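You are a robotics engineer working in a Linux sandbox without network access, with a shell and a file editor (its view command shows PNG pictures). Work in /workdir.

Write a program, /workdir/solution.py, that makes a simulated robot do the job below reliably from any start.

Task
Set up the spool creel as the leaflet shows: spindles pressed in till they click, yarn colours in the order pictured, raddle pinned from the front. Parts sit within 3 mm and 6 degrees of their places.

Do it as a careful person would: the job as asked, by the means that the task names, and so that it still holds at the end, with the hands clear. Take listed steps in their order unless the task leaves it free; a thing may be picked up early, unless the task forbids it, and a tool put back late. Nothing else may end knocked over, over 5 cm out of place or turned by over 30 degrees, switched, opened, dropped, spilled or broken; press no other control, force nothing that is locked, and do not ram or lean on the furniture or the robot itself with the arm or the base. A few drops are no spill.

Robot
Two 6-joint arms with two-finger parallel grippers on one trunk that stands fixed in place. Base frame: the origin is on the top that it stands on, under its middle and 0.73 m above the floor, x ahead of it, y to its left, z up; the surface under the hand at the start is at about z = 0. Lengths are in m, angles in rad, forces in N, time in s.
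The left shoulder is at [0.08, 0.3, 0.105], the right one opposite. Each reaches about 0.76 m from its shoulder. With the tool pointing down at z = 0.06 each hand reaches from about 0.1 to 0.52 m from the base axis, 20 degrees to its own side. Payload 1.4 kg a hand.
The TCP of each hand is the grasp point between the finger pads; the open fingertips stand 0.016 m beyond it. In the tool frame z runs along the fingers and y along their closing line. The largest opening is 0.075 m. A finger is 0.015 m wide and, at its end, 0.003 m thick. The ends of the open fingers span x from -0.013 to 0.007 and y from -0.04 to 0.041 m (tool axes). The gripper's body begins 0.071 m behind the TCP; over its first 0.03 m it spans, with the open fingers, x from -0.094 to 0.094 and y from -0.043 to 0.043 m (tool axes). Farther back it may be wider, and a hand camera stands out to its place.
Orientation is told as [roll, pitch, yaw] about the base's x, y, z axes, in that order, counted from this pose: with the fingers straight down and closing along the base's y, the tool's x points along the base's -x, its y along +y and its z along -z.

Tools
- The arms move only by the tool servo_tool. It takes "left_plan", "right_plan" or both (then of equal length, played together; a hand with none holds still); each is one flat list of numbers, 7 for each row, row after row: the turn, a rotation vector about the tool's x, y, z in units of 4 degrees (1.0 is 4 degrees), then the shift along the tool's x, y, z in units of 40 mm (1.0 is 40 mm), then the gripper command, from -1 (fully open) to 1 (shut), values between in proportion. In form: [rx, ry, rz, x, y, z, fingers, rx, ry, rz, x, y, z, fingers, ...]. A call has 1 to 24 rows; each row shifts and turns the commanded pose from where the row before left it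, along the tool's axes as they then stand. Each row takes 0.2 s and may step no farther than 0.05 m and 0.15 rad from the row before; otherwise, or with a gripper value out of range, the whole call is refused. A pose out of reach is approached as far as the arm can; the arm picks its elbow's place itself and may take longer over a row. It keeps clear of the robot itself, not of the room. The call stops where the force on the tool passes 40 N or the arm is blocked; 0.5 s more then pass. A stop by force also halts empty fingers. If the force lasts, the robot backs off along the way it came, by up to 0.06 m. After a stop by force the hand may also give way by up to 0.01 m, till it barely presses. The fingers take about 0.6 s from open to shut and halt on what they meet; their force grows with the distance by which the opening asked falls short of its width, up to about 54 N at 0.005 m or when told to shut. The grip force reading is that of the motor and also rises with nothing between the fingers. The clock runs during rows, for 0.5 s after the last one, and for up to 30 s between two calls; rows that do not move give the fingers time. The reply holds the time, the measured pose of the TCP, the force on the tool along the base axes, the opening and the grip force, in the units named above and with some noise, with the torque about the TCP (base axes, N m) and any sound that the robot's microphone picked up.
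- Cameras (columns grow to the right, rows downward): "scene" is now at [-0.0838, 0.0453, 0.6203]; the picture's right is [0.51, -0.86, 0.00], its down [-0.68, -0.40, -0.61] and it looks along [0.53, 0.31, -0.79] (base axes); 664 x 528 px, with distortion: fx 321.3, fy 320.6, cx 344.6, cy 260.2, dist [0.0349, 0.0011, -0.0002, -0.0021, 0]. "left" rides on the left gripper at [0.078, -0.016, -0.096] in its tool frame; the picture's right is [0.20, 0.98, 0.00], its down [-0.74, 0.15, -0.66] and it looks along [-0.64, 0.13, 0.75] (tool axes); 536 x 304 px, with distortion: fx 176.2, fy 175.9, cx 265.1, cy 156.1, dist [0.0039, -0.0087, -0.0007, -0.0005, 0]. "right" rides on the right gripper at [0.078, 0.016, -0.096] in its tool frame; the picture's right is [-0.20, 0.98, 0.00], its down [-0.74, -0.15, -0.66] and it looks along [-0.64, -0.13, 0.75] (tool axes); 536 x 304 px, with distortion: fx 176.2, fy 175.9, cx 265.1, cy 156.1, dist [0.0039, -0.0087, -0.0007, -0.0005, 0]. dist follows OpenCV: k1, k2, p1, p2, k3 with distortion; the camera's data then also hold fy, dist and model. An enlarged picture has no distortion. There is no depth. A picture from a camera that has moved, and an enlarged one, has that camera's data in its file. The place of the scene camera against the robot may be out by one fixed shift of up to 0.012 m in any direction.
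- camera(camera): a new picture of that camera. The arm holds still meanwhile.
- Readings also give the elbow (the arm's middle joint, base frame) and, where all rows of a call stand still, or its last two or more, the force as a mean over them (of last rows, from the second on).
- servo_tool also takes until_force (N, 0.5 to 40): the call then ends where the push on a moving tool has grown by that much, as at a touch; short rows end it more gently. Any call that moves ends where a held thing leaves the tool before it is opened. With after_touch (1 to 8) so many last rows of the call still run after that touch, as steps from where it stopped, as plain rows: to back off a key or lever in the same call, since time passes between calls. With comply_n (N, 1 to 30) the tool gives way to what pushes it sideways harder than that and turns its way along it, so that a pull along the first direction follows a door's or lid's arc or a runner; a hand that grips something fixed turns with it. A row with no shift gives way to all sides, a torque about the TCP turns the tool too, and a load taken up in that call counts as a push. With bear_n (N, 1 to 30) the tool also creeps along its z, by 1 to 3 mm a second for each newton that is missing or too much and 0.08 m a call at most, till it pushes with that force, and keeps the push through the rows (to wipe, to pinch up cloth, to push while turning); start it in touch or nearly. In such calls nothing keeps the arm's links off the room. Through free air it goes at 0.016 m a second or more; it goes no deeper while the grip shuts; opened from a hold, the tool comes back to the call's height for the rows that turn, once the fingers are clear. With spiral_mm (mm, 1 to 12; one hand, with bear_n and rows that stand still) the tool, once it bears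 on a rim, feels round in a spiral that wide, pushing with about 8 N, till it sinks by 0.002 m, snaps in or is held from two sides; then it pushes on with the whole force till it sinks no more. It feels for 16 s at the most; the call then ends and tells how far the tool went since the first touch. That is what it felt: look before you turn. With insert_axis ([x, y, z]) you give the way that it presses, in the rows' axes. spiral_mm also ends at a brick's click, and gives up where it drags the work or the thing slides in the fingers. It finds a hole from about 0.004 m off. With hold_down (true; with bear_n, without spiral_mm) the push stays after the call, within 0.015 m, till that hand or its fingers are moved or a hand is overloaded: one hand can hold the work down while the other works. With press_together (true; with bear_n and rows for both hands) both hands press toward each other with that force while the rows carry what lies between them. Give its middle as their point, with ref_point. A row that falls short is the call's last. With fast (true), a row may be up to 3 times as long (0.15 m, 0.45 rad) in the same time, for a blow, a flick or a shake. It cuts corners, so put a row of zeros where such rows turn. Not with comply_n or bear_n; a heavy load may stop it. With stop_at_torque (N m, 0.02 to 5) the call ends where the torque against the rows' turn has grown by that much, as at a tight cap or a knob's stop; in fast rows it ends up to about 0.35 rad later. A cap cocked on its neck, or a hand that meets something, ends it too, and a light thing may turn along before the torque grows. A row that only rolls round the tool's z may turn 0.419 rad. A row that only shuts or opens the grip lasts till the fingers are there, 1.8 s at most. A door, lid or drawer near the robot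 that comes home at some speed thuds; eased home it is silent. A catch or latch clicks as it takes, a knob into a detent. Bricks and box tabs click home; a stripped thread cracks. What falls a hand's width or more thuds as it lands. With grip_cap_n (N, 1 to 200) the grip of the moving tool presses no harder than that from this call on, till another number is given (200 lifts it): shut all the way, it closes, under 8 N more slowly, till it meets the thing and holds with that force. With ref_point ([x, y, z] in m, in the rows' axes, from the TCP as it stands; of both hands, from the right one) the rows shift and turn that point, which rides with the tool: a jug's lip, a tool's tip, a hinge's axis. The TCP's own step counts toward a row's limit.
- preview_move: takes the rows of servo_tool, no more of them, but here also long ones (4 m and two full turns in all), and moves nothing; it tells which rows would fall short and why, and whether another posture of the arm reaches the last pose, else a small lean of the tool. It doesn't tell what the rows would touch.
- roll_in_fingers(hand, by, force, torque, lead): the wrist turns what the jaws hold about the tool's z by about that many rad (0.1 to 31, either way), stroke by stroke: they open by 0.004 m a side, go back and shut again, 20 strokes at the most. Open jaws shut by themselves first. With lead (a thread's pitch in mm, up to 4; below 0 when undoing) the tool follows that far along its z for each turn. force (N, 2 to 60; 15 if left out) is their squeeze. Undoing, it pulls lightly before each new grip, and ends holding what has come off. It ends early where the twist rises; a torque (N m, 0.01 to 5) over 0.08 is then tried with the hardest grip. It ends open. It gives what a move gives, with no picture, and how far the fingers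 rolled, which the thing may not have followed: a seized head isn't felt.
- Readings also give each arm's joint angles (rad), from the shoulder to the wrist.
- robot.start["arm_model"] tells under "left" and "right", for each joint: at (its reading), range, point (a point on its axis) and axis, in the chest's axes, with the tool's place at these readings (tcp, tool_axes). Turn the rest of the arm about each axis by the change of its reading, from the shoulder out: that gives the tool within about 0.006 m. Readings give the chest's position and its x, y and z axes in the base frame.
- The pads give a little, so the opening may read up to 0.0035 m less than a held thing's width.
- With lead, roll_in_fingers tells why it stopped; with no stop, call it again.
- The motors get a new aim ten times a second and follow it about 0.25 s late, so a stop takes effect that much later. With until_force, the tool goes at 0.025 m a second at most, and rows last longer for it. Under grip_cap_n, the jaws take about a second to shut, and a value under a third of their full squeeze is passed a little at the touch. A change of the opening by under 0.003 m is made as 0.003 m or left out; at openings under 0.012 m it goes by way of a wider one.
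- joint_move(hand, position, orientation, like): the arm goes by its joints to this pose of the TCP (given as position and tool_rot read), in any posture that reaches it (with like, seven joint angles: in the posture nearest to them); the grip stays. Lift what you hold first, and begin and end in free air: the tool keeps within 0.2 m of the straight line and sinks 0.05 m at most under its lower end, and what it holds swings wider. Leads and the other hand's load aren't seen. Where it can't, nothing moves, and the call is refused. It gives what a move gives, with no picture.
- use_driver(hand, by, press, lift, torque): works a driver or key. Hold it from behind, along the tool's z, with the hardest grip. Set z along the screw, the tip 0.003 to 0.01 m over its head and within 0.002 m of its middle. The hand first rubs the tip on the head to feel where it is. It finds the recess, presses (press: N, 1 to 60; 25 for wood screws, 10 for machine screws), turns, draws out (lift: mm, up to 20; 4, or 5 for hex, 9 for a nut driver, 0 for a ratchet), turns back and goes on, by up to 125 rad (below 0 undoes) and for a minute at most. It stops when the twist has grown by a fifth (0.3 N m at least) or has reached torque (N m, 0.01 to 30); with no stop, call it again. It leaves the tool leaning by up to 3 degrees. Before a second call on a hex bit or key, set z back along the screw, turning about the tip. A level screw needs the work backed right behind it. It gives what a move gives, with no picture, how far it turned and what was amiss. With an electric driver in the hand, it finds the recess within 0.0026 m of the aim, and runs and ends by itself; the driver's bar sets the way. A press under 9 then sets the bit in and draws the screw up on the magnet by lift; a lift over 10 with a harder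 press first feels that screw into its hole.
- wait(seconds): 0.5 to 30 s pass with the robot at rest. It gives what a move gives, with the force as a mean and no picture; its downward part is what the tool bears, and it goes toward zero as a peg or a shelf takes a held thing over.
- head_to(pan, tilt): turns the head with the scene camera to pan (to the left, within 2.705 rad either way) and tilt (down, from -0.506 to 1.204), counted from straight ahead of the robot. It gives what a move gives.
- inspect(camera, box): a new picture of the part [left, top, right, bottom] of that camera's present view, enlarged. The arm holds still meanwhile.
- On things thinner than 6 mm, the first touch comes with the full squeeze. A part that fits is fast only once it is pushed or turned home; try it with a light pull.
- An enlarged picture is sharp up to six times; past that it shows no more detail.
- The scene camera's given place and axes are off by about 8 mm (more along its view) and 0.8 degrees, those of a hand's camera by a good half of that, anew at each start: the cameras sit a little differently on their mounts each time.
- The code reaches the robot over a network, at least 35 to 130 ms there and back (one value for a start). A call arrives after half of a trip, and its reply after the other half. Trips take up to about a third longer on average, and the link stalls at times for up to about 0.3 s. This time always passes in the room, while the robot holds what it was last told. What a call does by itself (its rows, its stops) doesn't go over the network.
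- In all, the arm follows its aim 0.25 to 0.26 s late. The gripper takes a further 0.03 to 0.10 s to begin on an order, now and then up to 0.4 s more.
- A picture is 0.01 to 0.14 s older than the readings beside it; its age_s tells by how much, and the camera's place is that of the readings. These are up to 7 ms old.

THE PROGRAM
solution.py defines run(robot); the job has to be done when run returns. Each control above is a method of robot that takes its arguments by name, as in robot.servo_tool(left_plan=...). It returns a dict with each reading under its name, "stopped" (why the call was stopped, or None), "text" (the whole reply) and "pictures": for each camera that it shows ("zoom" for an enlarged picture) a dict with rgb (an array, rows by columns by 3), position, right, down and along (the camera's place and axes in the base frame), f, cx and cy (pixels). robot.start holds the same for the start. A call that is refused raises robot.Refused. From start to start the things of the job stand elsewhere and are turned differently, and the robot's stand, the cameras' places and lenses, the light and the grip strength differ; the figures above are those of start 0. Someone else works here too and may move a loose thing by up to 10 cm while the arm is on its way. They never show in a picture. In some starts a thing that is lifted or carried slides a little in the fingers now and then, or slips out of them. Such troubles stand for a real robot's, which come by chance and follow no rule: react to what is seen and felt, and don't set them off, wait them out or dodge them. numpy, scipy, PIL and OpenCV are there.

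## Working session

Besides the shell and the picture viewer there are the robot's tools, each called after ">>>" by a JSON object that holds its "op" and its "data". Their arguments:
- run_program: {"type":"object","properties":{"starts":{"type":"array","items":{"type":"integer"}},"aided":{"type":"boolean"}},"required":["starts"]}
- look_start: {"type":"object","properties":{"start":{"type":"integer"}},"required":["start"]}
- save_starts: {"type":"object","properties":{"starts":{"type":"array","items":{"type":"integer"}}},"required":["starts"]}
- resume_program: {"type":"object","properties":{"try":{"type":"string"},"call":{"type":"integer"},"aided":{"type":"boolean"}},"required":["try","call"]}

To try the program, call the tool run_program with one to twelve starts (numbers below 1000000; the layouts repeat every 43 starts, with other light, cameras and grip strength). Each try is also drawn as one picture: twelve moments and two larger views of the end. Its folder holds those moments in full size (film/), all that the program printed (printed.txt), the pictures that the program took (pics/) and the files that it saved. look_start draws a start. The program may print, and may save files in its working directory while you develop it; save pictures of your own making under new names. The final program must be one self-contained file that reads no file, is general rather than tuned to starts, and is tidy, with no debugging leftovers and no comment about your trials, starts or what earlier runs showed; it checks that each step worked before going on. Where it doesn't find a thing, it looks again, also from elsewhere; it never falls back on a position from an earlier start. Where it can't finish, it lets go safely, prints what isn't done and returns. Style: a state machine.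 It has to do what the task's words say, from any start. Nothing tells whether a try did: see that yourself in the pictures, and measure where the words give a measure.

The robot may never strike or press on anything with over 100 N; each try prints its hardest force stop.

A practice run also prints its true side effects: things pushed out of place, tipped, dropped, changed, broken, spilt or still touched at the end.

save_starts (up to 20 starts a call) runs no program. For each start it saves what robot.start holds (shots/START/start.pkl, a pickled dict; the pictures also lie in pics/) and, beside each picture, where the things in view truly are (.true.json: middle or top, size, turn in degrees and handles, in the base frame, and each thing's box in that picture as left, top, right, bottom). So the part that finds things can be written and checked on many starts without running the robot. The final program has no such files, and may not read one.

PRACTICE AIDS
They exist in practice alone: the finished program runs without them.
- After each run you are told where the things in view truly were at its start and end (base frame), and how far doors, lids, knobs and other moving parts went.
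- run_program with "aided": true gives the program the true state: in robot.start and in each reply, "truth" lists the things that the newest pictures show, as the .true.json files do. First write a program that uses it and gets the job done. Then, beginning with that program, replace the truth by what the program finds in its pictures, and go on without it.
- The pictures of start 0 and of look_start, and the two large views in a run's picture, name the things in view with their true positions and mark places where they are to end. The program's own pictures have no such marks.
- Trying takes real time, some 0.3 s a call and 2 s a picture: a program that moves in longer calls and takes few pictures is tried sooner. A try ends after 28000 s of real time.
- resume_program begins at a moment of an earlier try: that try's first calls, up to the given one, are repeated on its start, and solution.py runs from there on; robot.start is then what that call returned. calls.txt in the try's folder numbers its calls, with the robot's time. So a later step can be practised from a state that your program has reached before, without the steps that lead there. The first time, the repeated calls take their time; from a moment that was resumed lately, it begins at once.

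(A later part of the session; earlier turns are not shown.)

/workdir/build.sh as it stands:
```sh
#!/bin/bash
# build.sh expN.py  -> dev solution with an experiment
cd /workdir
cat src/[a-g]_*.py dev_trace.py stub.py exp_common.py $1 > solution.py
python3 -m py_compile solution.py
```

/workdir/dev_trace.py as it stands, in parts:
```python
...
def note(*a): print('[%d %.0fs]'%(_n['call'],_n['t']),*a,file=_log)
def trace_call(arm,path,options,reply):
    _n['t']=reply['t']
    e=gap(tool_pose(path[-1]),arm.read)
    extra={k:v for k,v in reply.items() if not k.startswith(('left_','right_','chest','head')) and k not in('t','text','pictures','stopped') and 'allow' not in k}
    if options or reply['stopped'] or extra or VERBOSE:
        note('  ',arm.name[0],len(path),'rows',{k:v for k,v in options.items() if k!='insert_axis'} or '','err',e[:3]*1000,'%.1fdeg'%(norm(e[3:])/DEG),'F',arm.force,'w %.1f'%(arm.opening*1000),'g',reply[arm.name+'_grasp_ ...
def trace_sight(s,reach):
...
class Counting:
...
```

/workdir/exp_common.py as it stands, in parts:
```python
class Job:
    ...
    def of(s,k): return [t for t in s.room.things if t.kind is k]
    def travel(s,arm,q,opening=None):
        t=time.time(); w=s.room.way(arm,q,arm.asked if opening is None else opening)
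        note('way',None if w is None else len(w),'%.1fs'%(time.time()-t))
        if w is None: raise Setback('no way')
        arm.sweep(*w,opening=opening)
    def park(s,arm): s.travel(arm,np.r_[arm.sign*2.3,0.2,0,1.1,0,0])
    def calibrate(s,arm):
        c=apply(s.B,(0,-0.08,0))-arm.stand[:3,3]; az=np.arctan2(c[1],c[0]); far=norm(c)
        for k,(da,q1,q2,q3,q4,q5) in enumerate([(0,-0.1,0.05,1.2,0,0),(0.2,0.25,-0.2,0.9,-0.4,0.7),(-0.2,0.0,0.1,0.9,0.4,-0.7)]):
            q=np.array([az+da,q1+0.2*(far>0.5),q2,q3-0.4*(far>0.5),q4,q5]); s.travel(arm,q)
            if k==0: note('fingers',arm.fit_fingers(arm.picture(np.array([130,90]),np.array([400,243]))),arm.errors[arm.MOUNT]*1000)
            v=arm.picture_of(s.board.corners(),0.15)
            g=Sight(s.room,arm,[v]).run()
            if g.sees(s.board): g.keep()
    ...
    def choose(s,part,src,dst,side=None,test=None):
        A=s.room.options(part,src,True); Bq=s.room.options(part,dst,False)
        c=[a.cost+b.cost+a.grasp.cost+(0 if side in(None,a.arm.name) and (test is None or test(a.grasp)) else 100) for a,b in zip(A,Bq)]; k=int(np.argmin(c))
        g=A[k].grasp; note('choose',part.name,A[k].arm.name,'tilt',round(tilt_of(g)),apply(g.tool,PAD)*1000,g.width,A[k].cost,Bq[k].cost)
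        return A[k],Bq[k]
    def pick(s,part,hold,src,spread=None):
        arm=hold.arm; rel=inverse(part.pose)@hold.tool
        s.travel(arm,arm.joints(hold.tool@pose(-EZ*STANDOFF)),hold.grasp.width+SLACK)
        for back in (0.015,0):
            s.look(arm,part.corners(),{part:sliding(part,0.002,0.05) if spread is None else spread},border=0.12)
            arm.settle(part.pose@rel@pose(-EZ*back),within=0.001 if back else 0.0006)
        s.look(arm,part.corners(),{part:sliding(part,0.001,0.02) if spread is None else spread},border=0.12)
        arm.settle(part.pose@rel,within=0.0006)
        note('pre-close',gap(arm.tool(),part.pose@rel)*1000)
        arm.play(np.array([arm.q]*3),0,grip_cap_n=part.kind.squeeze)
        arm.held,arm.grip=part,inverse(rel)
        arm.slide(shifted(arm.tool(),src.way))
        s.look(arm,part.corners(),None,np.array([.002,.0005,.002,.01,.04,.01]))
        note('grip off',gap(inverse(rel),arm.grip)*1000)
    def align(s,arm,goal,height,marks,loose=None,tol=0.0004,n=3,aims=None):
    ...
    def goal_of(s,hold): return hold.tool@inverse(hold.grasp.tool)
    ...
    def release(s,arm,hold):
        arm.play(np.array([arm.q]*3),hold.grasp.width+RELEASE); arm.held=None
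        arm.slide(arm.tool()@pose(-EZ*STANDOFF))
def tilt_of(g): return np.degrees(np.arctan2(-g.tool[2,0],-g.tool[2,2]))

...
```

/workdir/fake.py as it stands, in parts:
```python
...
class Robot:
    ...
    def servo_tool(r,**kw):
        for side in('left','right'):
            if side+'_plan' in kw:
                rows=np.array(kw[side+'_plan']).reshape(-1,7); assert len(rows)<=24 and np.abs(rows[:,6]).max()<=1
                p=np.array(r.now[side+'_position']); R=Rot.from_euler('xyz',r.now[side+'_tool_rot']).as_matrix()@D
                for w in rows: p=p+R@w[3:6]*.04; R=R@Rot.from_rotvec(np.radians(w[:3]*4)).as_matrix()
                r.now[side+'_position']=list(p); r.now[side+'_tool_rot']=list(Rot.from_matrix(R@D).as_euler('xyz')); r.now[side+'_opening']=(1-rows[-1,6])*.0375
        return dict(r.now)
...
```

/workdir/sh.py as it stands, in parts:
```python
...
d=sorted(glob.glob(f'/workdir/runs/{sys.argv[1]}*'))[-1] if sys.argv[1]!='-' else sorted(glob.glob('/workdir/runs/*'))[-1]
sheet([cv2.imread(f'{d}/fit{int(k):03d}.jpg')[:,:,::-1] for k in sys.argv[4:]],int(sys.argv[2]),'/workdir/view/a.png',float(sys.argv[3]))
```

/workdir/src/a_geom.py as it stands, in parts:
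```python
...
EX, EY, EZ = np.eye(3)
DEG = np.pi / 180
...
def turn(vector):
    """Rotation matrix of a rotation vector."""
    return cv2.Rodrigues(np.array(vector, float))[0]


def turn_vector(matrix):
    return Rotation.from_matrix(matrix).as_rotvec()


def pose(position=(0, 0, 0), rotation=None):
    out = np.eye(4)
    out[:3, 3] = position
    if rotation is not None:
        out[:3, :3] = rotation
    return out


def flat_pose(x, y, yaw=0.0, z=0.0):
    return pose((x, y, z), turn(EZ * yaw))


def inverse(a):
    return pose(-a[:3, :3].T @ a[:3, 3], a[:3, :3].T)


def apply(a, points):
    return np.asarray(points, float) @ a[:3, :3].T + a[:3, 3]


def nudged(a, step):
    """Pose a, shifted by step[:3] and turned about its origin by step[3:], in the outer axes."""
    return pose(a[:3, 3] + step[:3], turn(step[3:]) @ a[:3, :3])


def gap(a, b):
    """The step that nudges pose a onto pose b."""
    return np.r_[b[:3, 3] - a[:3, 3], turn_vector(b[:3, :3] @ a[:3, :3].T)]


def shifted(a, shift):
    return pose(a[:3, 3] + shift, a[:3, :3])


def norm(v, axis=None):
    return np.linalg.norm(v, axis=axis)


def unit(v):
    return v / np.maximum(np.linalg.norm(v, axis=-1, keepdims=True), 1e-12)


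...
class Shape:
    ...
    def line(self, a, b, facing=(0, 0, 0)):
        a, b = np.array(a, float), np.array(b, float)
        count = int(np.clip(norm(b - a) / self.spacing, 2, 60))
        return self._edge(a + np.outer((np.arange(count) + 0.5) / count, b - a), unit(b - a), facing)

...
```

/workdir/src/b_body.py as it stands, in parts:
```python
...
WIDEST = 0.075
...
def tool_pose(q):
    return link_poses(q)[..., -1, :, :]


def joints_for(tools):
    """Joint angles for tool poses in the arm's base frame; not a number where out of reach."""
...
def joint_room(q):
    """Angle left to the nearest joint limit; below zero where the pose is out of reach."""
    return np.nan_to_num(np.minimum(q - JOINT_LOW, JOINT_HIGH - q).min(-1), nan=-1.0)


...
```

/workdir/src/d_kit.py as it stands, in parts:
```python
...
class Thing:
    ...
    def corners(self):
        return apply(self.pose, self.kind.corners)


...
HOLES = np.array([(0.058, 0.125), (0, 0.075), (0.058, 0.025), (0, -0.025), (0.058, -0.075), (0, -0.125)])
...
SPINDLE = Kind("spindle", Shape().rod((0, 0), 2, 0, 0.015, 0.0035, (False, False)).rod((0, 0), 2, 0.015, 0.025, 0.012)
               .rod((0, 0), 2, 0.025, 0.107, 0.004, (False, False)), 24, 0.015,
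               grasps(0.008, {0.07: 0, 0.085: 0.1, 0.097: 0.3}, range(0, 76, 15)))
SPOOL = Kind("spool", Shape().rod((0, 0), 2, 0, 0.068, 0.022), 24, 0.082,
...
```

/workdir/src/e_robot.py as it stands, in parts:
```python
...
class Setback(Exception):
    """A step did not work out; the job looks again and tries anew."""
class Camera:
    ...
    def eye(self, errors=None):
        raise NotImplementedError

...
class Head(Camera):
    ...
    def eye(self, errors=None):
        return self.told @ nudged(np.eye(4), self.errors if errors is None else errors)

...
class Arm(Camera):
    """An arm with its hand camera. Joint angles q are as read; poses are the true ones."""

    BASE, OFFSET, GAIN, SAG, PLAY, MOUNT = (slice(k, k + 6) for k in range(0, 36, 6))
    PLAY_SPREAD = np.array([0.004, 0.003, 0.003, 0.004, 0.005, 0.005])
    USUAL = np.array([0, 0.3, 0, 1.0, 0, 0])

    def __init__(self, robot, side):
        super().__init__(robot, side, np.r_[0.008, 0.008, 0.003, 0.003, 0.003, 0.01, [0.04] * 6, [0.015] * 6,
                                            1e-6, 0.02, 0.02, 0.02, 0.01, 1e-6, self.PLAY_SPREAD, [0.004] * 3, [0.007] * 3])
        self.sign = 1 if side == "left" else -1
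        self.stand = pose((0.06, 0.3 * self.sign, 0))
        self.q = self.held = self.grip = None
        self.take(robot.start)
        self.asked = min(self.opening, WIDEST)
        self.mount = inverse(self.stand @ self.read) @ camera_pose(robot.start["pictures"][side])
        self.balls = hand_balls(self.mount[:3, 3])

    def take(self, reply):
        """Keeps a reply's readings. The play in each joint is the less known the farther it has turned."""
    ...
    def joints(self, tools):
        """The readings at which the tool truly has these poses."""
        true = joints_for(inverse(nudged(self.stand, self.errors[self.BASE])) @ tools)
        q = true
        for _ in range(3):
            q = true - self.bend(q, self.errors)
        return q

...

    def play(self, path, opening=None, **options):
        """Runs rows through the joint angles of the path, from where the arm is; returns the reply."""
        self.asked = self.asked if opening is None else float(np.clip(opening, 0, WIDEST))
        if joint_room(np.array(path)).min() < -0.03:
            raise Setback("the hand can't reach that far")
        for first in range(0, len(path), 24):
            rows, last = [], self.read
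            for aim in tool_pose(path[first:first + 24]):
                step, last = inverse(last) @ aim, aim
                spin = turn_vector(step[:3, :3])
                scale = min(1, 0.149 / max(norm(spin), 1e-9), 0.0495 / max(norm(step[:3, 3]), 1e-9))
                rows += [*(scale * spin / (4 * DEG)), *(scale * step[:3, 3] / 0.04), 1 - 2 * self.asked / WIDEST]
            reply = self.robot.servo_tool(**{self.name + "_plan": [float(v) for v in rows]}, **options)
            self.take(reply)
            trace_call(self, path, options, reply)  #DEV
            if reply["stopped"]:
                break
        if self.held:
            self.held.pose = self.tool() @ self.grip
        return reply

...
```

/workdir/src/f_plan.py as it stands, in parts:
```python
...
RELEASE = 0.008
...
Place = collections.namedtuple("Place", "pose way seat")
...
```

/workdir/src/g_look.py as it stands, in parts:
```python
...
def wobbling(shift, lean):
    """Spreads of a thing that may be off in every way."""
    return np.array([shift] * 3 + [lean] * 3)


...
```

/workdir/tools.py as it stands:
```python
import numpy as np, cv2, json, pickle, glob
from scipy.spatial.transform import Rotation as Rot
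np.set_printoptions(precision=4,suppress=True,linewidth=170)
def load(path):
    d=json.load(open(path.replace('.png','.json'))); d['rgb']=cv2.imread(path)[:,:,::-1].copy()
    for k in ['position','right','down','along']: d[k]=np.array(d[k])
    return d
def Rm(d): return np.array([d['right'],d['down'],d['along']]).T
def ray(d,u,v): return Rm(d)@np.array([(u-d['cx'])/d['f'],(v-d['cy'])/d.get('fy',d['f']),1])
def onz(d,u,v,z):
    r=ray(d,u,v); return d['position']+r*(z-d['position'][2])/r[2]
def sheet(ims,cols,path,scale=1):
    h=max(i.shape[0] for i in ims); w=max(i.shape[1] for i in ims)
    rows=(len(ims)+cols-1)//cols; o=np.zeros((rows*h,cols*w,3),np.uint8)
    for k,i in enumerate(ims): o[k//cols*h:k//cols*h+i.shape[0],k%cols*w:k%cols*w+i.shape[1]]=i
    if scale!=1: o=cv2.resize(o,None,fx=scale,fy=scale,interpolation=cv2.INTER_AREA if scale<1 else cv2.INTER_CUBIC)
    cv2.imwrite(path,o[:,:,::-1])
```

>>> {"op": "run_program", "data": {"starts": [0]}}

```text
start 0: the program ran to its end; ended at 205 s after 180 calls; force stops 0; side effects: none; picture: runs/023_start0/film.png
truly, at the start (base frame, m): blue warp spool middle [0.327, 0.695, 0.034], turned -92.0 degrees; orange warp spool middle [0.136, 0.556, 0.034], turned -98.0 degrees; cream warp spool middle [0.49, 0.687, 0.034], turned -93.0 degrees; green warp spool middle [0.102, 0.663, 0.034], turned 119.0 degrees; yellow warp spool middle [0.268, 0.574, 0.034], turned -91.0 degrees; red warp spool middle [0.506, 0.609, 0.034], turned 124.0 degrees; forked post middle [0.45, -0.089, 0.043], turned 79.0 degrees; forked post middle [0.247, -0.087, 0.043], turned 136.0 degrees; raddle middle [0.458, 0.36, 0.027], turned -90.0 degrees; locking pin middle [0.246, 0.007, 0.028], turned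 -90.0 degrees; locking pin middle [0.246, -0.047, 0.028], turned -90.0 degrees; spool spindle middle [0.363, 0.13, 0.057], turned -90.0 degrees; spool spindle middle [0.363, 0.06, 0.057], turned -90.0 degrees; spool spindle middle [0.363, -0.01, 0.057], turned -90.0 degrees; spool spindle middle [0.433, 0.13, 0.057], turned -90.0 degrees; spool spindle middle [0.433, 0.06, 0.057], turned -90.0 degrees
truly, at the end (base frame, m): blue warp spool middle [0.327, 0.695, 0.034], turned -92.0 degrees; orange warp spool middle [0.136, 0.556, 0.034], turned -98.0 degrees; cream warp spool middle [0.49, 0.687, 0.034], turned -93.0 degrees; green warp spool middle [0.102, 0.663, 0.034], turned 119.0 degrees; yellow warp spool middle [0.268, 0.574, 0.034], turned -91.0 degrees; red warp spool middle [0.506, 0.609, 0.034], turned 124.0 degrees; forked post middle [0.45, -0.089, 0.043], turned 79.0 degrees; forked post middle [0.247, -0.087, 0.043], turned 136.0 degrees; raddle middle [0.458, 0.36, 0.027], turned -90.0 degrees; locking pin middle [0.246, 0.007, 0.028], turned -90.0 degrees; locking pin middle [0.246, -0.047, 0.028], turned -90.0 degrees; spool spindle middle [0.363, 0.13, 0.057], turned -90.0 degrees; spool spindle middle [0.363, 0.06, 0.057], turned -90.0 degrees; spool spindle middle [0.363, -0.01, 0.057], turned -90.0 degrees; spool spindle middle [0.433, 0.13, 0.057], turned -90.0 degrees; spool spindle middle [0.433, 0.06, 0.057], turned -90.0 degrees
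```

```bash
cd /workdir && cut -d']' -f2- runs/023*/out.txt
```

```text
 step 0.03 1
 2.5 2.5 2.5 2.4 2.4 2.4 2.4 2.3 2.3 2.3 2.3 2.3 2.3 2.2 2.2 2.3 2.3 2.3 2.3 2.3 2.3 2.3 2.3 2.3 2.3 2.3 2.3 2.3 2.3 2.3 2.3 2.3 2.3 2.3 2.3 2.3 2.3 2.3 2.3 2.3 2.3 2.3 2.3 2.4 2.4 2.4 2.4 2.4 2.4 2.4 2.4 2.4 2.4 2.4 2.4 2.4 2.4 2.4 2.4 2.4
 -0.2 -0.2 -0.2 -0.2 -0.2 -0.2 -0.2 -0.2 -0.2 -0.2 -0.2 -0.2 -0.2 -0.2 -0.2 -0.2 -0.2 -0.2 -0.2 -0.2 -0.2 -0.2 -0.2 -0.2 -0.2 -0.2 -0.2 -0.2 -0.2 -0.2 -0.2 -0.2 -0.2 -0.2 -0.2 -0.2 -0.2 -0.2 -0.2 -0.2 -0.2 -0.2 -0.2 -0.2 -0.2 -0.2 -0.2 -0.2 -0.2 -0.2 -0.2 -0.2 -0.2 -0.2 -0.2 -0.2 -0.2 -0.2 -0.2 -0.2
 0.0 -0.1 -0.1 -0.2 -0.2 -0.3 -0.3 -0.3 -0.4 -0.4 -0.4 -0.5 -0.5 -0.5 -0.5 -0.7 -0.7 -0.7 -0.7 -0.7 -0.7 -0.8 -0.8 -0.8 -0.8 -0.8 -0.8 -0.8 -0.8 -0.8 -0.8 -0.8 -0.8 -0.8 -0.9 -0.9 -0.9 -0.9 -0.9 -0.9 -0.9 -0.9 -0.9 -0.9 -0.9 -0.9 -0.9 -0.9 -0.9 -0.9 -0.9 -0.9 -0.9 -0.9 -0.9 -0.9 -0.9 -0.9 -0.9 -0.9
 step 0.1 1
 0.0 0.0 0.0 -0.1 -0.5 -0.6 -0.6 -0.6 -0.6 -0.6 -0.6 -0.9 -0.5 -0.4 -0.4 -0.4 -0.3 -0.4 -0.4 -0.4 -0.5 -0.3 -0.1 0.0 0.0 0.1 0.1 0.1 0.2 0.2 0.2 0.2 0.3 0.3 0.3 0.3 0.3 0.4 0.3 0.2
 -0.2 -0.2 -0.2 0.2 0.6 0.6 0.6 0.4 0.4 0.4 0.4 1.3 1.6 1.6 1.6 1.6 1.2 1.2 1.2 1.2 1.2 1.6 1.8 1.8 1.8 1.5 1.5 1.5 2.3 2.3 2.3 2.3 2.3 2.6 2.6 2.6 2.6 2.6 2.7 2.7
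 -0.1 -0.1 -0.2 0.1 -0.5 -0.6 -0.6 -0.6 -0.6 -0.7 -0.7 -0.8 -1.0 -1.0 -1.1 -1.1 -0.9 -1.0 -1.0 -1.1 -1.1 -1.3 -0.9 -0.9 -0.8 -0.7 -0.7 -0.6 -0.5 -0.5 -0.5 -0.4 -0.4 -0.7 -0.6 -0.6 -0.5 -0.5 -0.6 -0.7
 step 0.2 1
 0.1 -0.1 -0.1 -0.2 0.0 0.1 -0.2 -0.2 -0.2 -0.1 -0.1 -0.3 -0.5 -0.7 -0.8 -0.8 -0.8 -1.2 -1.2 -1.2 -1.3 -1.2 -1.1 -1.1 -1.0 -0.8 -0.7 -0.6 -0.2 -0.1
 -0.7 -0.7 -0.7 -0.7 -0.3 0.2 0.1 0.6 0.6 0.9 0.9 1.6 1.5 1.9 1.9 1.9 1.9 2.6 3.0 3.1 3.1 2.9 2.9 3.3 3.1 4.1 4.1 4.2 4.9 4.9
 -0.1 -0.2 -0.3 -0.3 -0.3 -0.2 -0.4 -0.2 -0.2 -0.2 -0.1 0.1 -0.3 -0.4 -0.4 -0.4 -0.4 -0.6 -1.0 -1.1 -1.1 -1.1 -1.1 -0.8 -0.9 -1.1 -1.1 -0.3 -0.2 -0.1
 step 0.4 1
 0.0 0.0 0.1 0.0 0.0 0.1 0.0 -0.7 -0.6 -0.6 -0.8 -0.8 -0.5 -0.7 -0.7 -0.7 -0.7 -0.7 -0.6 -0.4
 0.4 0.4 0.4 1.1 1.1 1.7 1.2 2.4 3.2 3.5 3.8 3.8 5.4 6.0 6.0 6.0 6.0 6.0 6.7 7.4
 0.1 0.1 0.2 0.2 0.3 0.3 0.1 -0.5 -0.5 -0.4 -0.7 -0.7 -0.7 -0.5 -0.4 -0.4 -0.4 -0.4 -0.5 -0.4
 step 0.03 20
 0.2 0.2 0.3 0.3 0.4 0.4 0.4 0.5 0.5 0.5 0.5 0.5 0.3 0.3
 -0.1 -0.1 -0.2 -0.2 -0.2 -0.2 -0.2 -0.2 -0.2 -0.2 -0.2 -0.2 -0.2 -0.2
 0.1 0.2 0.3 0.3 0.4 0.4 0.4 0.4 0.4 0.4 0.5 0.5 0.6 0.6
 step 0.1 6
 -0.6 -0.6 -0.4 -0.4 0.1 -0.2 0.0 -0.1 -0.7 -0.4 -0.4 0.5 0.0 0.3
 -0.0 0.3 1.1 1.9 1.7 3.2 4.0 3.7 5.5 5.3 6.2 6.8 8.1 8.6
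 -0.7 -0.8 -1.4 -0.8 -0.3 -0.7 -0.4 -0.6 -1.1 -1.0 -0.5 -0.1 -0.5 -0.2
```

```bash
cd /workdir && cat > an4.py <<'E'
import pickle,numpy as np,glob
np.set_printoptions(precision=1,suppress=True,linewidth=200)
log=pickle.load(open(glob.glob('runs/022*/d.pkl')[-1],'rb'))
N=np.array([l[0] for l in log]); C=np.array([l[1] for l in log])*1000; Q=np.array([l[2] for l in log])*1000
import matplotlib; matplotlib.use('Agg'); import matplotlib.pyplot as P
f,ax=P.subplots(2,3,figsize=(12,6))
for i,a in enumerate(ax.ravel()):
    m=np.flatnonzero(N=='rand')[1:]; a.plot(C[m,i]-Q[m-1,i],Q[m,i]-Q[m-1,i],'.'); m=np.flatnonzero(N=='j%d'%i); a.plot(C[m,i]-Q[m-1,i],Q[m,i]-Q[m-1,i],'r.'); a.grid(); a.set_title(i)
P.tight_layout(); P.savefig('view/a.png',dpi=80)
E
python3 an4.py
```

```text
Traceback (most recent call last):
  File "/workdir/an4.py", line 5, in <module>
    import matplotlib; matplotlib.use('Agg'); import matplotlib.pyplot as P
    ^^^^^^^^^^^^^^^^^
ModuleNotFoundError: No module named 'matplotlib'
```

View /workdir/view/a.png

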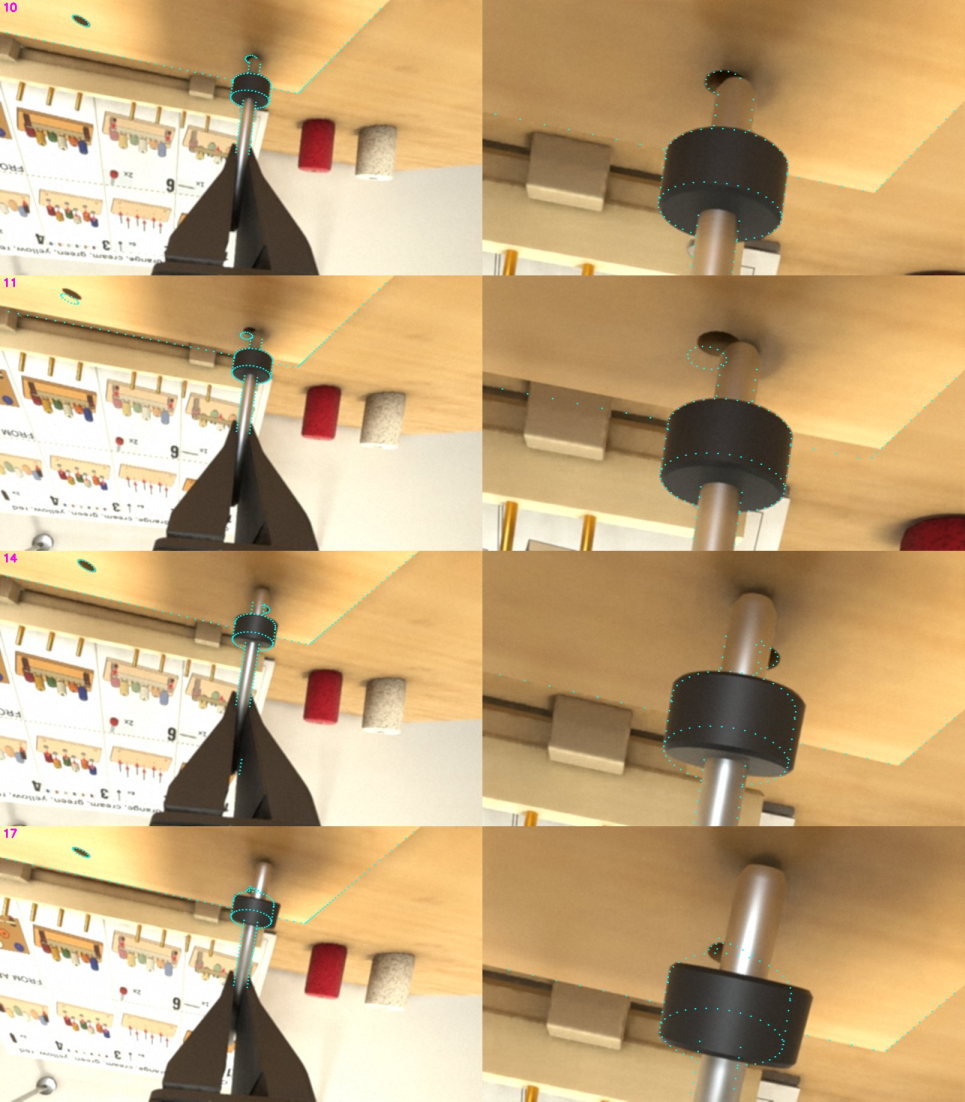

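```bash
cd /workdir && cat >> tools.py <<'E'
def plot(series,title='',size=(330,260),tick=10):
    im=np.full((size[1],size[0],3),255,np.uint8); P=np.vstack([np.c_[x,y] for x,y in series if len(x)]); lo,hi=P.min(0)-1,P.max(0)+1
    f=lambda p:(int((p[0]-lo[0])/(hi[0]-lo[0])*(size[0]-1)),int((hi[1]-p[1])/(hi[1]-lo[1])*(size[1]-1)))
    for a in (0,1):
        for v in np.arange(np.ceil(lo[a]/tick)*tick,hi[a],tick):
            p,q=lo.copy(),hi.copy(); p[a]=q[a]=v; cv2.line(im,f(p),f(q),(120,120,120) if v==0 else (220,220,220))
    for (x,y),c in zip(series,[(0,0,255),(255,0,0),(0,160,0),(0,0,0)]):
        for p in zip(x,y): cv2.circle(im,f(p),2,c,-1)
    cv2.putText(im,str(title),(4,14),0,0.5,(0,0,0)); cv2.rectangle(im,(0,0),(size[0]-1,size[1]-1),(0,0,0)); return im
E
cat > an4.py <<'E'
from tools import *
log=pickle.load(open(glob.glob('runs/022*/d.pkl')[-1],'rb'))
N=np.array([l[0] for l in log]); C=np.array([l[1] for l in log])*1000; Q=np.array([l[2] for l in log])*1000
ims=[]
for i in range(6):
    ms=[np.flatnonzero(N=='rand')[1:],np.flatnonzero(N=='j%d'%i)]
    ims.append(plot([(C[m,i]-Q[m-1,i],Q[m,i]-Q[m-1,i]) for m in ms],i))
sheet(ims,3,'view/a.png')
E
python3 an4.py
```

```text
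(no output)
```

View /workdir/view/a.png

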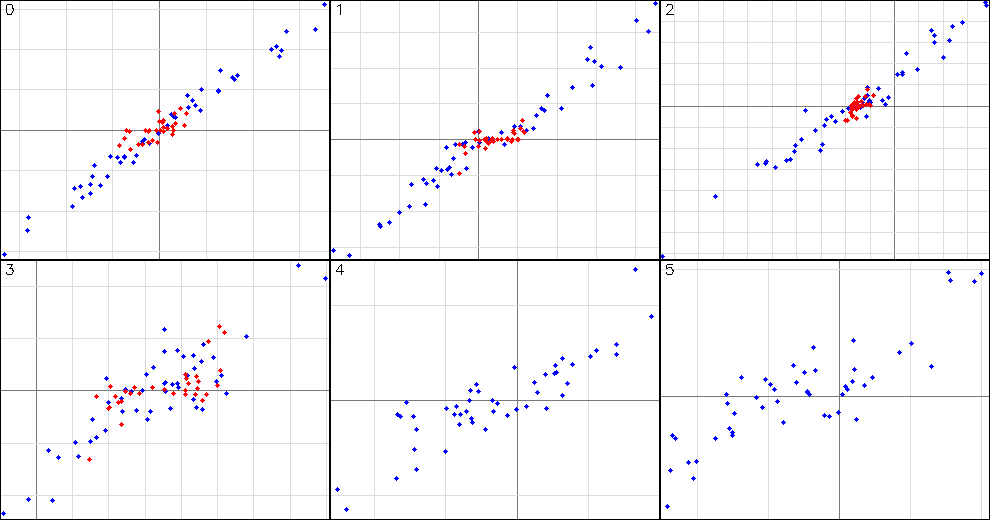

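```bash
cd /workdir && python3 - <<'E'
s=open('src/e_robot.py').read()
s=s.replace('''    USUAL = np.array([0, 0.3, 0, 1.0, 0, 0])
''','''    USUAL = np.array([0, 0.3, 0, 1.0, 0, 0])
    STICKING = np.array([0.0025, 0.005, 0.004, 0.015, 0.009, 0.011])
''')
s=s.replace('''        self.asked = min(self.opening, WIDEST)
''','''        self.aim, self.asked = self.q, min(self.opening, WIDEST)
''')
a=s.index("    def play(self")
s=s[:a]+'''    def play(self, path, opening=None, free=True, **options):
        """Aims the joints along a path and returns the reply. free tells that the hand touches nothing."""
        self.asked = self.asked if opening is None else float(np.clip(opening, 0, WIDEST))
        if joint_room(np.array(path)).min() < -0.04:
            raise Setback("the hand can't reach that far")
        for first in range(0, len(path), 24):
            rows, last = [], tool_pose(self.aim)
            for aim in tool_pose(path[first:first + 24]):
                step = inverse(last) @ aim
                spin = turn_vector(step[:3, :3])
                scale = min(1, 0.149 / max(norm(spin), 1e-9), 0.0495 / max(norm(step[:3, 3]), 1e-9))
                rows += [*(scale * spin / (4 * DEG)), *(scale * step[:3, 3] / 0.04), 1 - 2 * self.asked / WIDEST]
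                last = last @ pose(scale * step[:3, 3], turn(scale * spin))
            reply = self.robot.servo_tool(**{self.name + "_plan": [float(v) for v in rows]}, **options)
            self.take(reply)
            self.aim = self.q if reply["stopped"] else joints_for(last)
            trace_call(self, path, options, reply)  #DEV
            if reply["stopped"]:
                break
        if free:
            self.aim = (self.aim + self.q + np.clip(self.aim - self.q, -self.STICKING, self.STICKING)) / 2
        else:
            self.covariance[self.PLAY, self.PLAY] += np.diag(self.PLAY_SPREAD ** 2)
        if self.held:
            self.held.pose = self.tool() @ self.grip
        return reply

    def led(self, path):
        """The aims at which the sticking joints follow a path."""
        moves = np.diff(np.vstack([self.q, path]), axis=0)
        return path + 0.8 * self.STICKING * np.tanh(moves.sum(0) / (0.3 * self.STICKING))

    def sweep(self, *goals, opening=None):
        """Moves through free air, straight in the joints and easing into each goal."""
        for goal in goals:
            fine = tool_pose(np.linspace(self.q, goal, 21))
            steps = np.array([gap(a, b) for a, b in itertools.pairwise(fine)])
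            count = int(30 * max(norm(steps[:, :3], 1).max() / 0.044, norm(steps[:, 3:], 1).max() / 0.14)) + 2
            shares = np.minimum(np.arange(1, count + 3)[:, None] / count, 1)
            reply = self.play(self.led(self.q + (3 * shares ** 2 - 2 * shares ** 3) * (goal - self.q)), opening)
            if reply["stopped"] or norm(gap(self.read, tool_pose(goal))[:3]) > 0.025:
                raise Setback("the arm was stopped on its way")

    def slide(self, goal, stride=0.01, **options):
        """Moves the tool along a straight line to a pose."""
        start = self.tool()
        step = gap(start, goal)
        count = int(max(norm(step[:3]) / stride, norm(step[3:]) / (5 * stride))) + 1
        shares = np.minimum(np.arange(1, count + 2) / count, 1)
        return self.play(self.led(self.joints(np.array([nudged(start, share * step) for share in shares]))), **options)

    def swing(self, point, shift):
        """The turns of the first three joints, the stiff ones, that shift a point of the tool."""
        q = self.q + 1e-5 * np.vstack([np.zeros(6), np.eye(6)[:3]])
        places = self.tool(q) @ np.r_[point, 1]
        return np.r_[np.linalg.solve((places[1:, :3] - places[0, :3]).T / 1e-5, shift), 0, 0, 0]

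    def settle(self, goal, point=(0, 0, 0), within=0.0005, lean=0.015, calls=6):
        """Brings the tool to a pose, judged at one of its points; tells whether it got there."""
        for left in range(calls, -1, -1):
            tool = self.tool()
            miss, askew = apply(goal, point) - apply(tool, point), norm(gap(tool, goal)[3:])
            if not left or (norm(miss) < within and (askew < lean or left < calls / 2)):
                return norm(miss) < within
            if norm(miss) > 0.006 or (askew > lean and left > calls / 2):
                reply = self.slide(goal)
            else:
                reply = self.play(self.led([self.q + self.swing(point, miss)]))
            if reply["stopped"]:
                raise Setback("the hand met something")

    def set_fingers(self, opening, **options):
        return self.play([self.aim] * 3, opening, **options)
'''
open('src/e_robot.py','w').write(s)
s=open('dev_trace.py').read()
s=s.replace("e=gap(tool_pose(path[-1]),arm.read)","e=gap(tool_pose(path[-1]),arm.read)").replace("'%.1fdeg'%(norm(e[3:])/DEG)","((path[-1]-arm.q)*1000).round().astype(int)")
s=s.replace("and 'allow' not in k}","and 'allow' not in k and 'stops' not in k}")
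open('dev_trace.py','w').write(s)

s=open('exp_common.py').read()
s=s.replace("arm.play(np.array([arm.q]*3),0,grip_cap_n=part.kind.squeeze)","arm.set_fingers(0,free=False,grip_cap_n=part.kind.squeeze)")
s=s.replace("arm.play(np.array([arm.q]*3),hold.grasp.width+RELEASE)","arm.set_fingers(hold.grasp.width+RELEASE)")
open('exp_common.py','w').write(s)
s=open('src/d_kit.py').read()
s=s.replace("{0.07: 0, 0.085: 0.1, 0.097: 0.3}","{0.058: 0, 0.07: 0.15, 0.085: 0.4, 0.097: 0.8}")
open('src/d_kit.py','w').write(s)
E
cat > exp5.py <<'E'
def run(robot):
    j=Job(Counting(robot))
    for a in j.arms: a.sweep(np.array([0,-0.1,0.03,1.2,0,0]))
    L,R=j.arms; rng=np.random.default_rng(1)
    j.park(R); j.calibrate(L); G=np.array([.001,.0003,.001,.005,.015,.005])
    for k,(p,h) in enumerate(list(zip(j.of(SPINDLE),HOLES))[:3]):
        src=Place(p.pose,EZ*0.027,j.fix); dst=Place(j.B@flat_pose(*h,0,0.009),EZ*0.03,j.fix)
        a,b=j.choose(p,src,dst,'left',lambda g: abs(tilt_of(g)-[15,30,45][k])<1)
        j.pick(p,a,src); goal=j.goal_of(b)
        j.travel(L,L.joints(goal@pose(EZ*0.035)@inverse(L.grip)))
        j.align(L,goal,0.026,[j.board],n=1,tol=0.001)
        def est(): return gap(np.eye(4),inverse(goal)@p.pose)*np.r_[[1000]*3,[1/DEG]*3]
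        def look():
            j.look(L,np.vstack([p.corners(),goal[:3,3]]),None,G,[j.board],0.15,apply(p.pose,[(x,y,z) for x in(-.012,.012) for y in(-.012,.012) for z in(-.004,.028)]))
            return est()
        for t in range(8):
            off=np.zeros(2) if t<3 else unit(rng.normal(0,1,2))*0.0005*(t-2); c0=_n['call']
            for i in range(2):
                ok=L.settle(goal@pose((*off,0.0175))@inverse(L.grip),L.grip[:3,3],0.0006); e0=est(); e=look()
            note('TRIAL want',off*1000,'settled',ok,e0[:3],'seen',e,'calls',_n['call']-c0)
            tip=L.grip[:3,3]; q0=L.q; dq=L.swing(tip,-EZ*0.006); r=L.play(L.led(q0+np.outer([1/3,2/3,1],dq)),free=False); e1=est(); f=look()
            note('      down',e1[:3],'seen',f,'F',L.force,'IN' if f[2]<13 else 'OUT')
            L.slide(shifted(L.tool(),EZ*(0.022-f[2]/1000)))
        L.settle(goal@pose((0,0,0.0175))@inverse(L.grip),L.grip[:3,3],0.0006); look(); L.settle(goal@pose((0,0,0.0175))@inverse(L.grip),L.grip[:3,3],0.0006)
        L.play(L.led(L.q+np.outer([1/3,2/3,1],L.swing(L.grip[:3,3],-EZ*0.006))),free=False); f=look()
        if f[2]>13: return
        L.slide(shifted(L.tool(),-EZ*f[2]/1000),0.004,free=False); note('deep',est(),look(),L.force); q0=L.aim
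        for d in range(1,9):
            r=L.play([q0+L.swing(L.grip[:3,3],-EZ*0.0015*d)]*2,free=False); note('push',d,est(),L.force)
            if 'snap' in r['text'] or r['stopped']: break
        note('seen',look()); L.play([q0]*2,free=False); note('back',est(),look(),L.force)
        j.release(L,b)
        j.look(L,p.corners(),{p:wobbling(0.002,0.02)},None,[j.board]); e=gap(goal,p.pose); note('final',e[:3]*1000,e[3:]/DEG)
E
./build.sh exp5.py && python3 fake.py 0 2>&1 | tail -3
```

```text
    if w is None: raise Setback('no way')
                  ^^^^^^^^^^^^^^^^^^^^^^^
<run_path>.Setback: no way
```

>>> {"op": "run_program", "data": {"starts": [0]}}

```text
start 0: the program ran to its end; ended at 258 s after 372 calls; force stops 0; side effects: sc spindle1 is still touched; picture: runs/024_start0/film.png
truly, at the start (base frame, m): blue warp spool middle [0.327, 0.695, 0.034], turned -92.0 degrees; orange warp spool middle [0.136, 0.556, 0.034], turned -98.0 degrees; cream warp spool middle [0.49, 0.687, 0.034], turned -93.0 degrees; green warp spool middle [0.102, 0.663, 0.034], turned 119.0 degrees; yellow warp spool middle [0.268, 0.574, 0.034], turned -91.0 degrees; red warp spool middle [0.506, 0.609, 0.034], turned 124.0 degrees; forked post middle [0.45, -0.089, 0.043], turned 79.0 degrees; forked post middle [0.247, -0.087, 0.043], turned 136.0 degrees; raddle middle [0.458, 0.36, 0.027], turned -90.0 degrees; locking pin middle [0.246, 0.007, 0.028], turned -90.0 degrees; locking pin middle [0.246, -0.047, 0.028], turned -90.0 degrees; spool spindle middle [0.363, 0.13, 0.057], turned -90.0 degrees; spool spindle middle [0.363, 0.06, 0.057], turned -90.0 degrees; spool spindle middle [0.363, -0.01, 0.057], turned -90.0 degrees; spool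 spindle middle [0.433, 0.13, 0.057], turned -90.0 degrees; spool spindle middle [0.433, 0.06, 0.057], turned -90.0 degrees
truly, at the end (base frame, m): blue warp spool middle [0.327, 0.695, 0.034], turned -92.0 degrees; cream warp spool middle [0.49, 0.687, 0.034], turned -93.0 degrees; green warp spool middle [0.102, 0.663, 0.034], turned 119.0 degrees; yellow warp spool middle [0.268, 0.574, 0.034], turned -91.0 degrees; red warp spool middle [0.506, 0.609, 0.034], turned 124.0 degrees; forked post middle [0.45, -0.089, 0.043], turned 79.0 degrees; forked post middle [0.247, -0.087, 0.043], turned 136.0 degrees; raddle middle [0.458, 0.36, 0.027], turned -90.0 degrees; locking pin middle [0.246, 0.007, 0.028], turned -90.0 degrees; locking pin middle [0.246, -0.047, 0.028], turned -90.0 degrees; spool spindle middle [0.366, 0.485, 0.063], turned -60.0 degrees; spool spindle middle [0.309, 0.436, 0.077], turned -59.0 degrees; spool spindle middle [0.363, -0.01, 0.057], turned -90.0 degrees; spool spindle middle [0.433, 0.13, 0.057], turned -90.0 degrees; spool spindle middle [0.433, 0.06, 0.057], turned -90.0 degrees; spool spindle middle [0.433, -0.01, 0.057], turned -90.0 degrees
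```

```bash
cd /workdir && grep -v "pic \|way\|grip_cap" runs/024*/out.txt | cut -d']' -f2- | cut -c1-170
```

```text
 fingers True [-2.12 -1.85  3.43 -3.88 -0.15  3.89]
 choose spindle left tilt 15 [ 0.  0. 70.] 0.008 0.7174815548015384 0.5872929731895753
 pre-close [ 0.27 -0.22  0.42 -2.09  0.71 -0.44]
 grip off [-0.14  0.07 -0.13 -0.5   0.79  0.13]
 align h 0.026 off [-0.19 -3.06 -0.76] [-0.22  0.06 -0.05]
 TRIAL want [0. 0.] settled True [-0.22  0.45 17.43] seen [-0.31 -0.36 17.76 -0.23  0.49 -0.22] calls 13
       down [ 0.81  0.05 12.39] seen [ 1.35  0.2  12.33 -0.38  1.19 -0.24] F [-5.  -5.5 -1. ] IN
 TRIAL want [0. 0.] settled False [-0.95  1.04 17.18] seen [-0.61 -0.33 17.04  0.14  0.26 -0.06] calls 16
       down [ 1.6   0.23 12.72] seen [ 1.91 -0.12 12.92  0.15  0.9  -0.03] F [-5.5 -3.7 -3.2] IN
 TRIAL want [0. 0.] settled True [ 0.13  0.26 17.78] seen [ 0.16  0.59 17.71  0.2  -0.2   0.11] calls 15
       down [-0.49  1.4  13.67] seen [ 0.31  0.91 13.78  0.07  0.49  0.12] F [-5.4 -3.6  1.1] OUT
 TRIAL want [0.19 0.46] settled True [-0.29  0.68 17.69] seen [-0.14  1.19 17.65  0.15 -0.09  0.12] calls 13
       down [-0.81  1.31 14.18] seen [-0.12  1.36 14.22  0.13  0.49  0.17] F [-0.6  0.3  1.8] OUT
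 TRIAL want [ 0.25 -0.97] settled True [ 0.34 -0.48 17.46] seen [ 0.32 -1.55 17.5   0.   -0.26 -0.35] calls 15
       down [ 2.02 -1.76 12.99] seen [ 2.01 -1.2  13.46  0.15  0.52 -0.33] F [-5.8 -3.2 -2. ] OUT
 TRIAL want [1.35 0.66] settled True [ 1.52  0.83 17.15] seen [ 1.58  0.85 17.14 -0.06 -0.11  0.13] calls 8
       down [ 1.68  1.09 12.08] seen [ 2.24  0.58 12.5  -0.11  0.61  0.09] F [-4.7 -4.9 -2.2] IN
 TRIAL want [-1.36  1.47] settled False [-1.61  2.27 17.44] seen [-1.3   1.94 17.51 -0.18 -0.15  0.3 ] calls 13
       down [-1.67  1.78 13.43] seen [-0.97  1.99 14.03 -0.18  0.32  0.27] F [0.9 0.4 5.6] OUT
 TRIAL want [1.95 1.57] settled True [ 1.94  1.59 17.69] seen [ 2.19  1.57 17.79 -0.06 -0.59  0.25] calls 12
       down [ 3.3   1.58 13.76] seen [ 3.66  1.67 14.16 -0.11 -0.05  0.18] F [-5.7 -3.2  0.9] OUT
 deep [ 1.93  0.25  0.03  0.15  0.74 -0.19] [ 1.97  0.41  0.37  0.12  0.79 -0.08] [3.5 1.8 7.5]
 push 1 [ 1.98  0.5  -0.14  0.12  0.79 -0.08] [-2.9 -1.9  6.6]
 push 2 [ 1.54  0.57 -0.32  0.07  0.92  0.01] [-0.4 -0.2 11.5]
 push 3 [ 1.41  0.08 -0.79  0.07  1.21 -0.11] [-6.5 -3.8 10.7]
 push 4 [ 1.22  0.31 -1.24  0.06  1.63 -0.12] [-6.2 -3.1 11.9]
 push 5 [ 0.92  0.41 -1.78  0.07  1.52 -0.12] [-0.8  0.3 20.4]
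 push 6 [ 0.77  0.58 -1.96  0.07  1.7  -0.12] [-5.7 -3.7 18.4]
    l 2 rows  err [-3.27 -2.39  9.18] [  1  20  13 -34   0  -1] F [-5.3 -2.6 21.6] w 6.7 g 54.3  ['snap']
 push 7 [-0.6   0.1  -3.06  0.07  2.17 -0.13] [-5.3 -2.6 21.6]
 seen [ 2.11  0.6  -1.36  0.16  1.24 -0.1 ]
 back [ 3.63  0.86  0.74  0.24 -0.03 -0.08] [ 1.52  0.35 -0.6   0.21  0.62 -0.11] [4.6 3.1 6.2]
 final [ 1.    1.01 -1.2 ] [-0.17  0.56 -0.13]
 choose spindle left tilt 30 [ 0.  0. 58.] 0.008 0.6242384813366031 0.6193850906607322
 pre-close [-0.17 -0.18  0.26  3.82  4.05  0.24]
 grip off [-0.5   0.17 -0.48 -1.67 -7.    0.96]
 align h 0.026 off [-0.51 -0.52  0.33] [-0.03 -0.4   0.03]
 TRIAL want [0. 0.] settled True [ 0.16  0.23 17.2 ] seen [ 0.07  0.71 17.59 -0.19 -0.13  0.03] calls 9
       down [ 0.75  1.34 11.8 ] seen [ 0.96 -0.06 12.1  -0.72  0.9  -0.02] F [-3.9 -3.7 -3.2] IN
 TRIAL want [0. 0.] settled False [ 0.67  0.47 17.88] seen [ 0.5   0.24 17.8  -0.64 -1.05  0.02] calls 16
       down [-0.73 -0.17 14.65] seen [-0.09  0.12 15.65 -0.76  0.2   0.1 ] F [-3.8 -1.6  8. ] OUT
 TRIAL want [0. 0.] settled True [ 0.28  0.18 17.51] seen [ 0.33  0.2  17.47  0.18 -0.47 -0.22] calls 10
       down [ 1.11 -0.55 12.42] seen [ 1.27 -0.27 12.57 -0.06  0.59 -0.28] F [-3.8 -2.4 -2.6] IN
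 TRIAL want [0.03 0.5 ] settled True [-0.29  0.65 17.52] seen [-0.63  0.54 17.06 -0.21 -0.27 -0.15] calls 9
       down [ 1.31 -0.78 10.97] seen [ 1.57 -0.41 11.42 -0.54  0.92 -0.15] F [-4.9 -3.4 -3.6] IN
 TRIAL want [-0.98 -0.22] settled True [-0.41 -0.34 17.59] seen [-0.   -0.36 17.67  0.03 -0.17  0.04] calls 15
       down [-0.47 -0.74 14.46] seen [-0.   -0.27 15.42 -0.11  0.92  0.  ] F [-4.5 -1.7 11.5] OUT
 TRIAL want [-0.94  1.17] settled True [-0.53  1.   17.62] seen [-0.42  0.87 17.5   0.07 -0.4   0.01] calls 14
       down [ 0.58  0.59 14.72] seen [ 0.92  0.88 15.35  0.04  0.89 -0.01] F [-5.7 -2.1  4.4] OUT
 TRIAL want [ 0.27 -1.98] settled True [ 0.68 -2.   17.37] seen [ 0.75 -2.01 17.45 -0.09 -0.34  0.03] calls 15
       down [ 0.6  -1.73 14.87] seen [ 0.83 -2.08 15.48 -0.18  0.51  0.02] F [-4.8 -2.6  8.7] OUT
 TRIAL want [-2.37 -0.78] settled True [-2.12 -1.1  17.08] seen [-1.96 -1.05 17.2   0.06 -0.23 -0.07] calls 14
       down [-2.2  -1.15 14.3 ] seen [-1.93 -1.14 15.57  0.02  1.03  0.03] F [-6.4 -3.5 12. ] OUT
```

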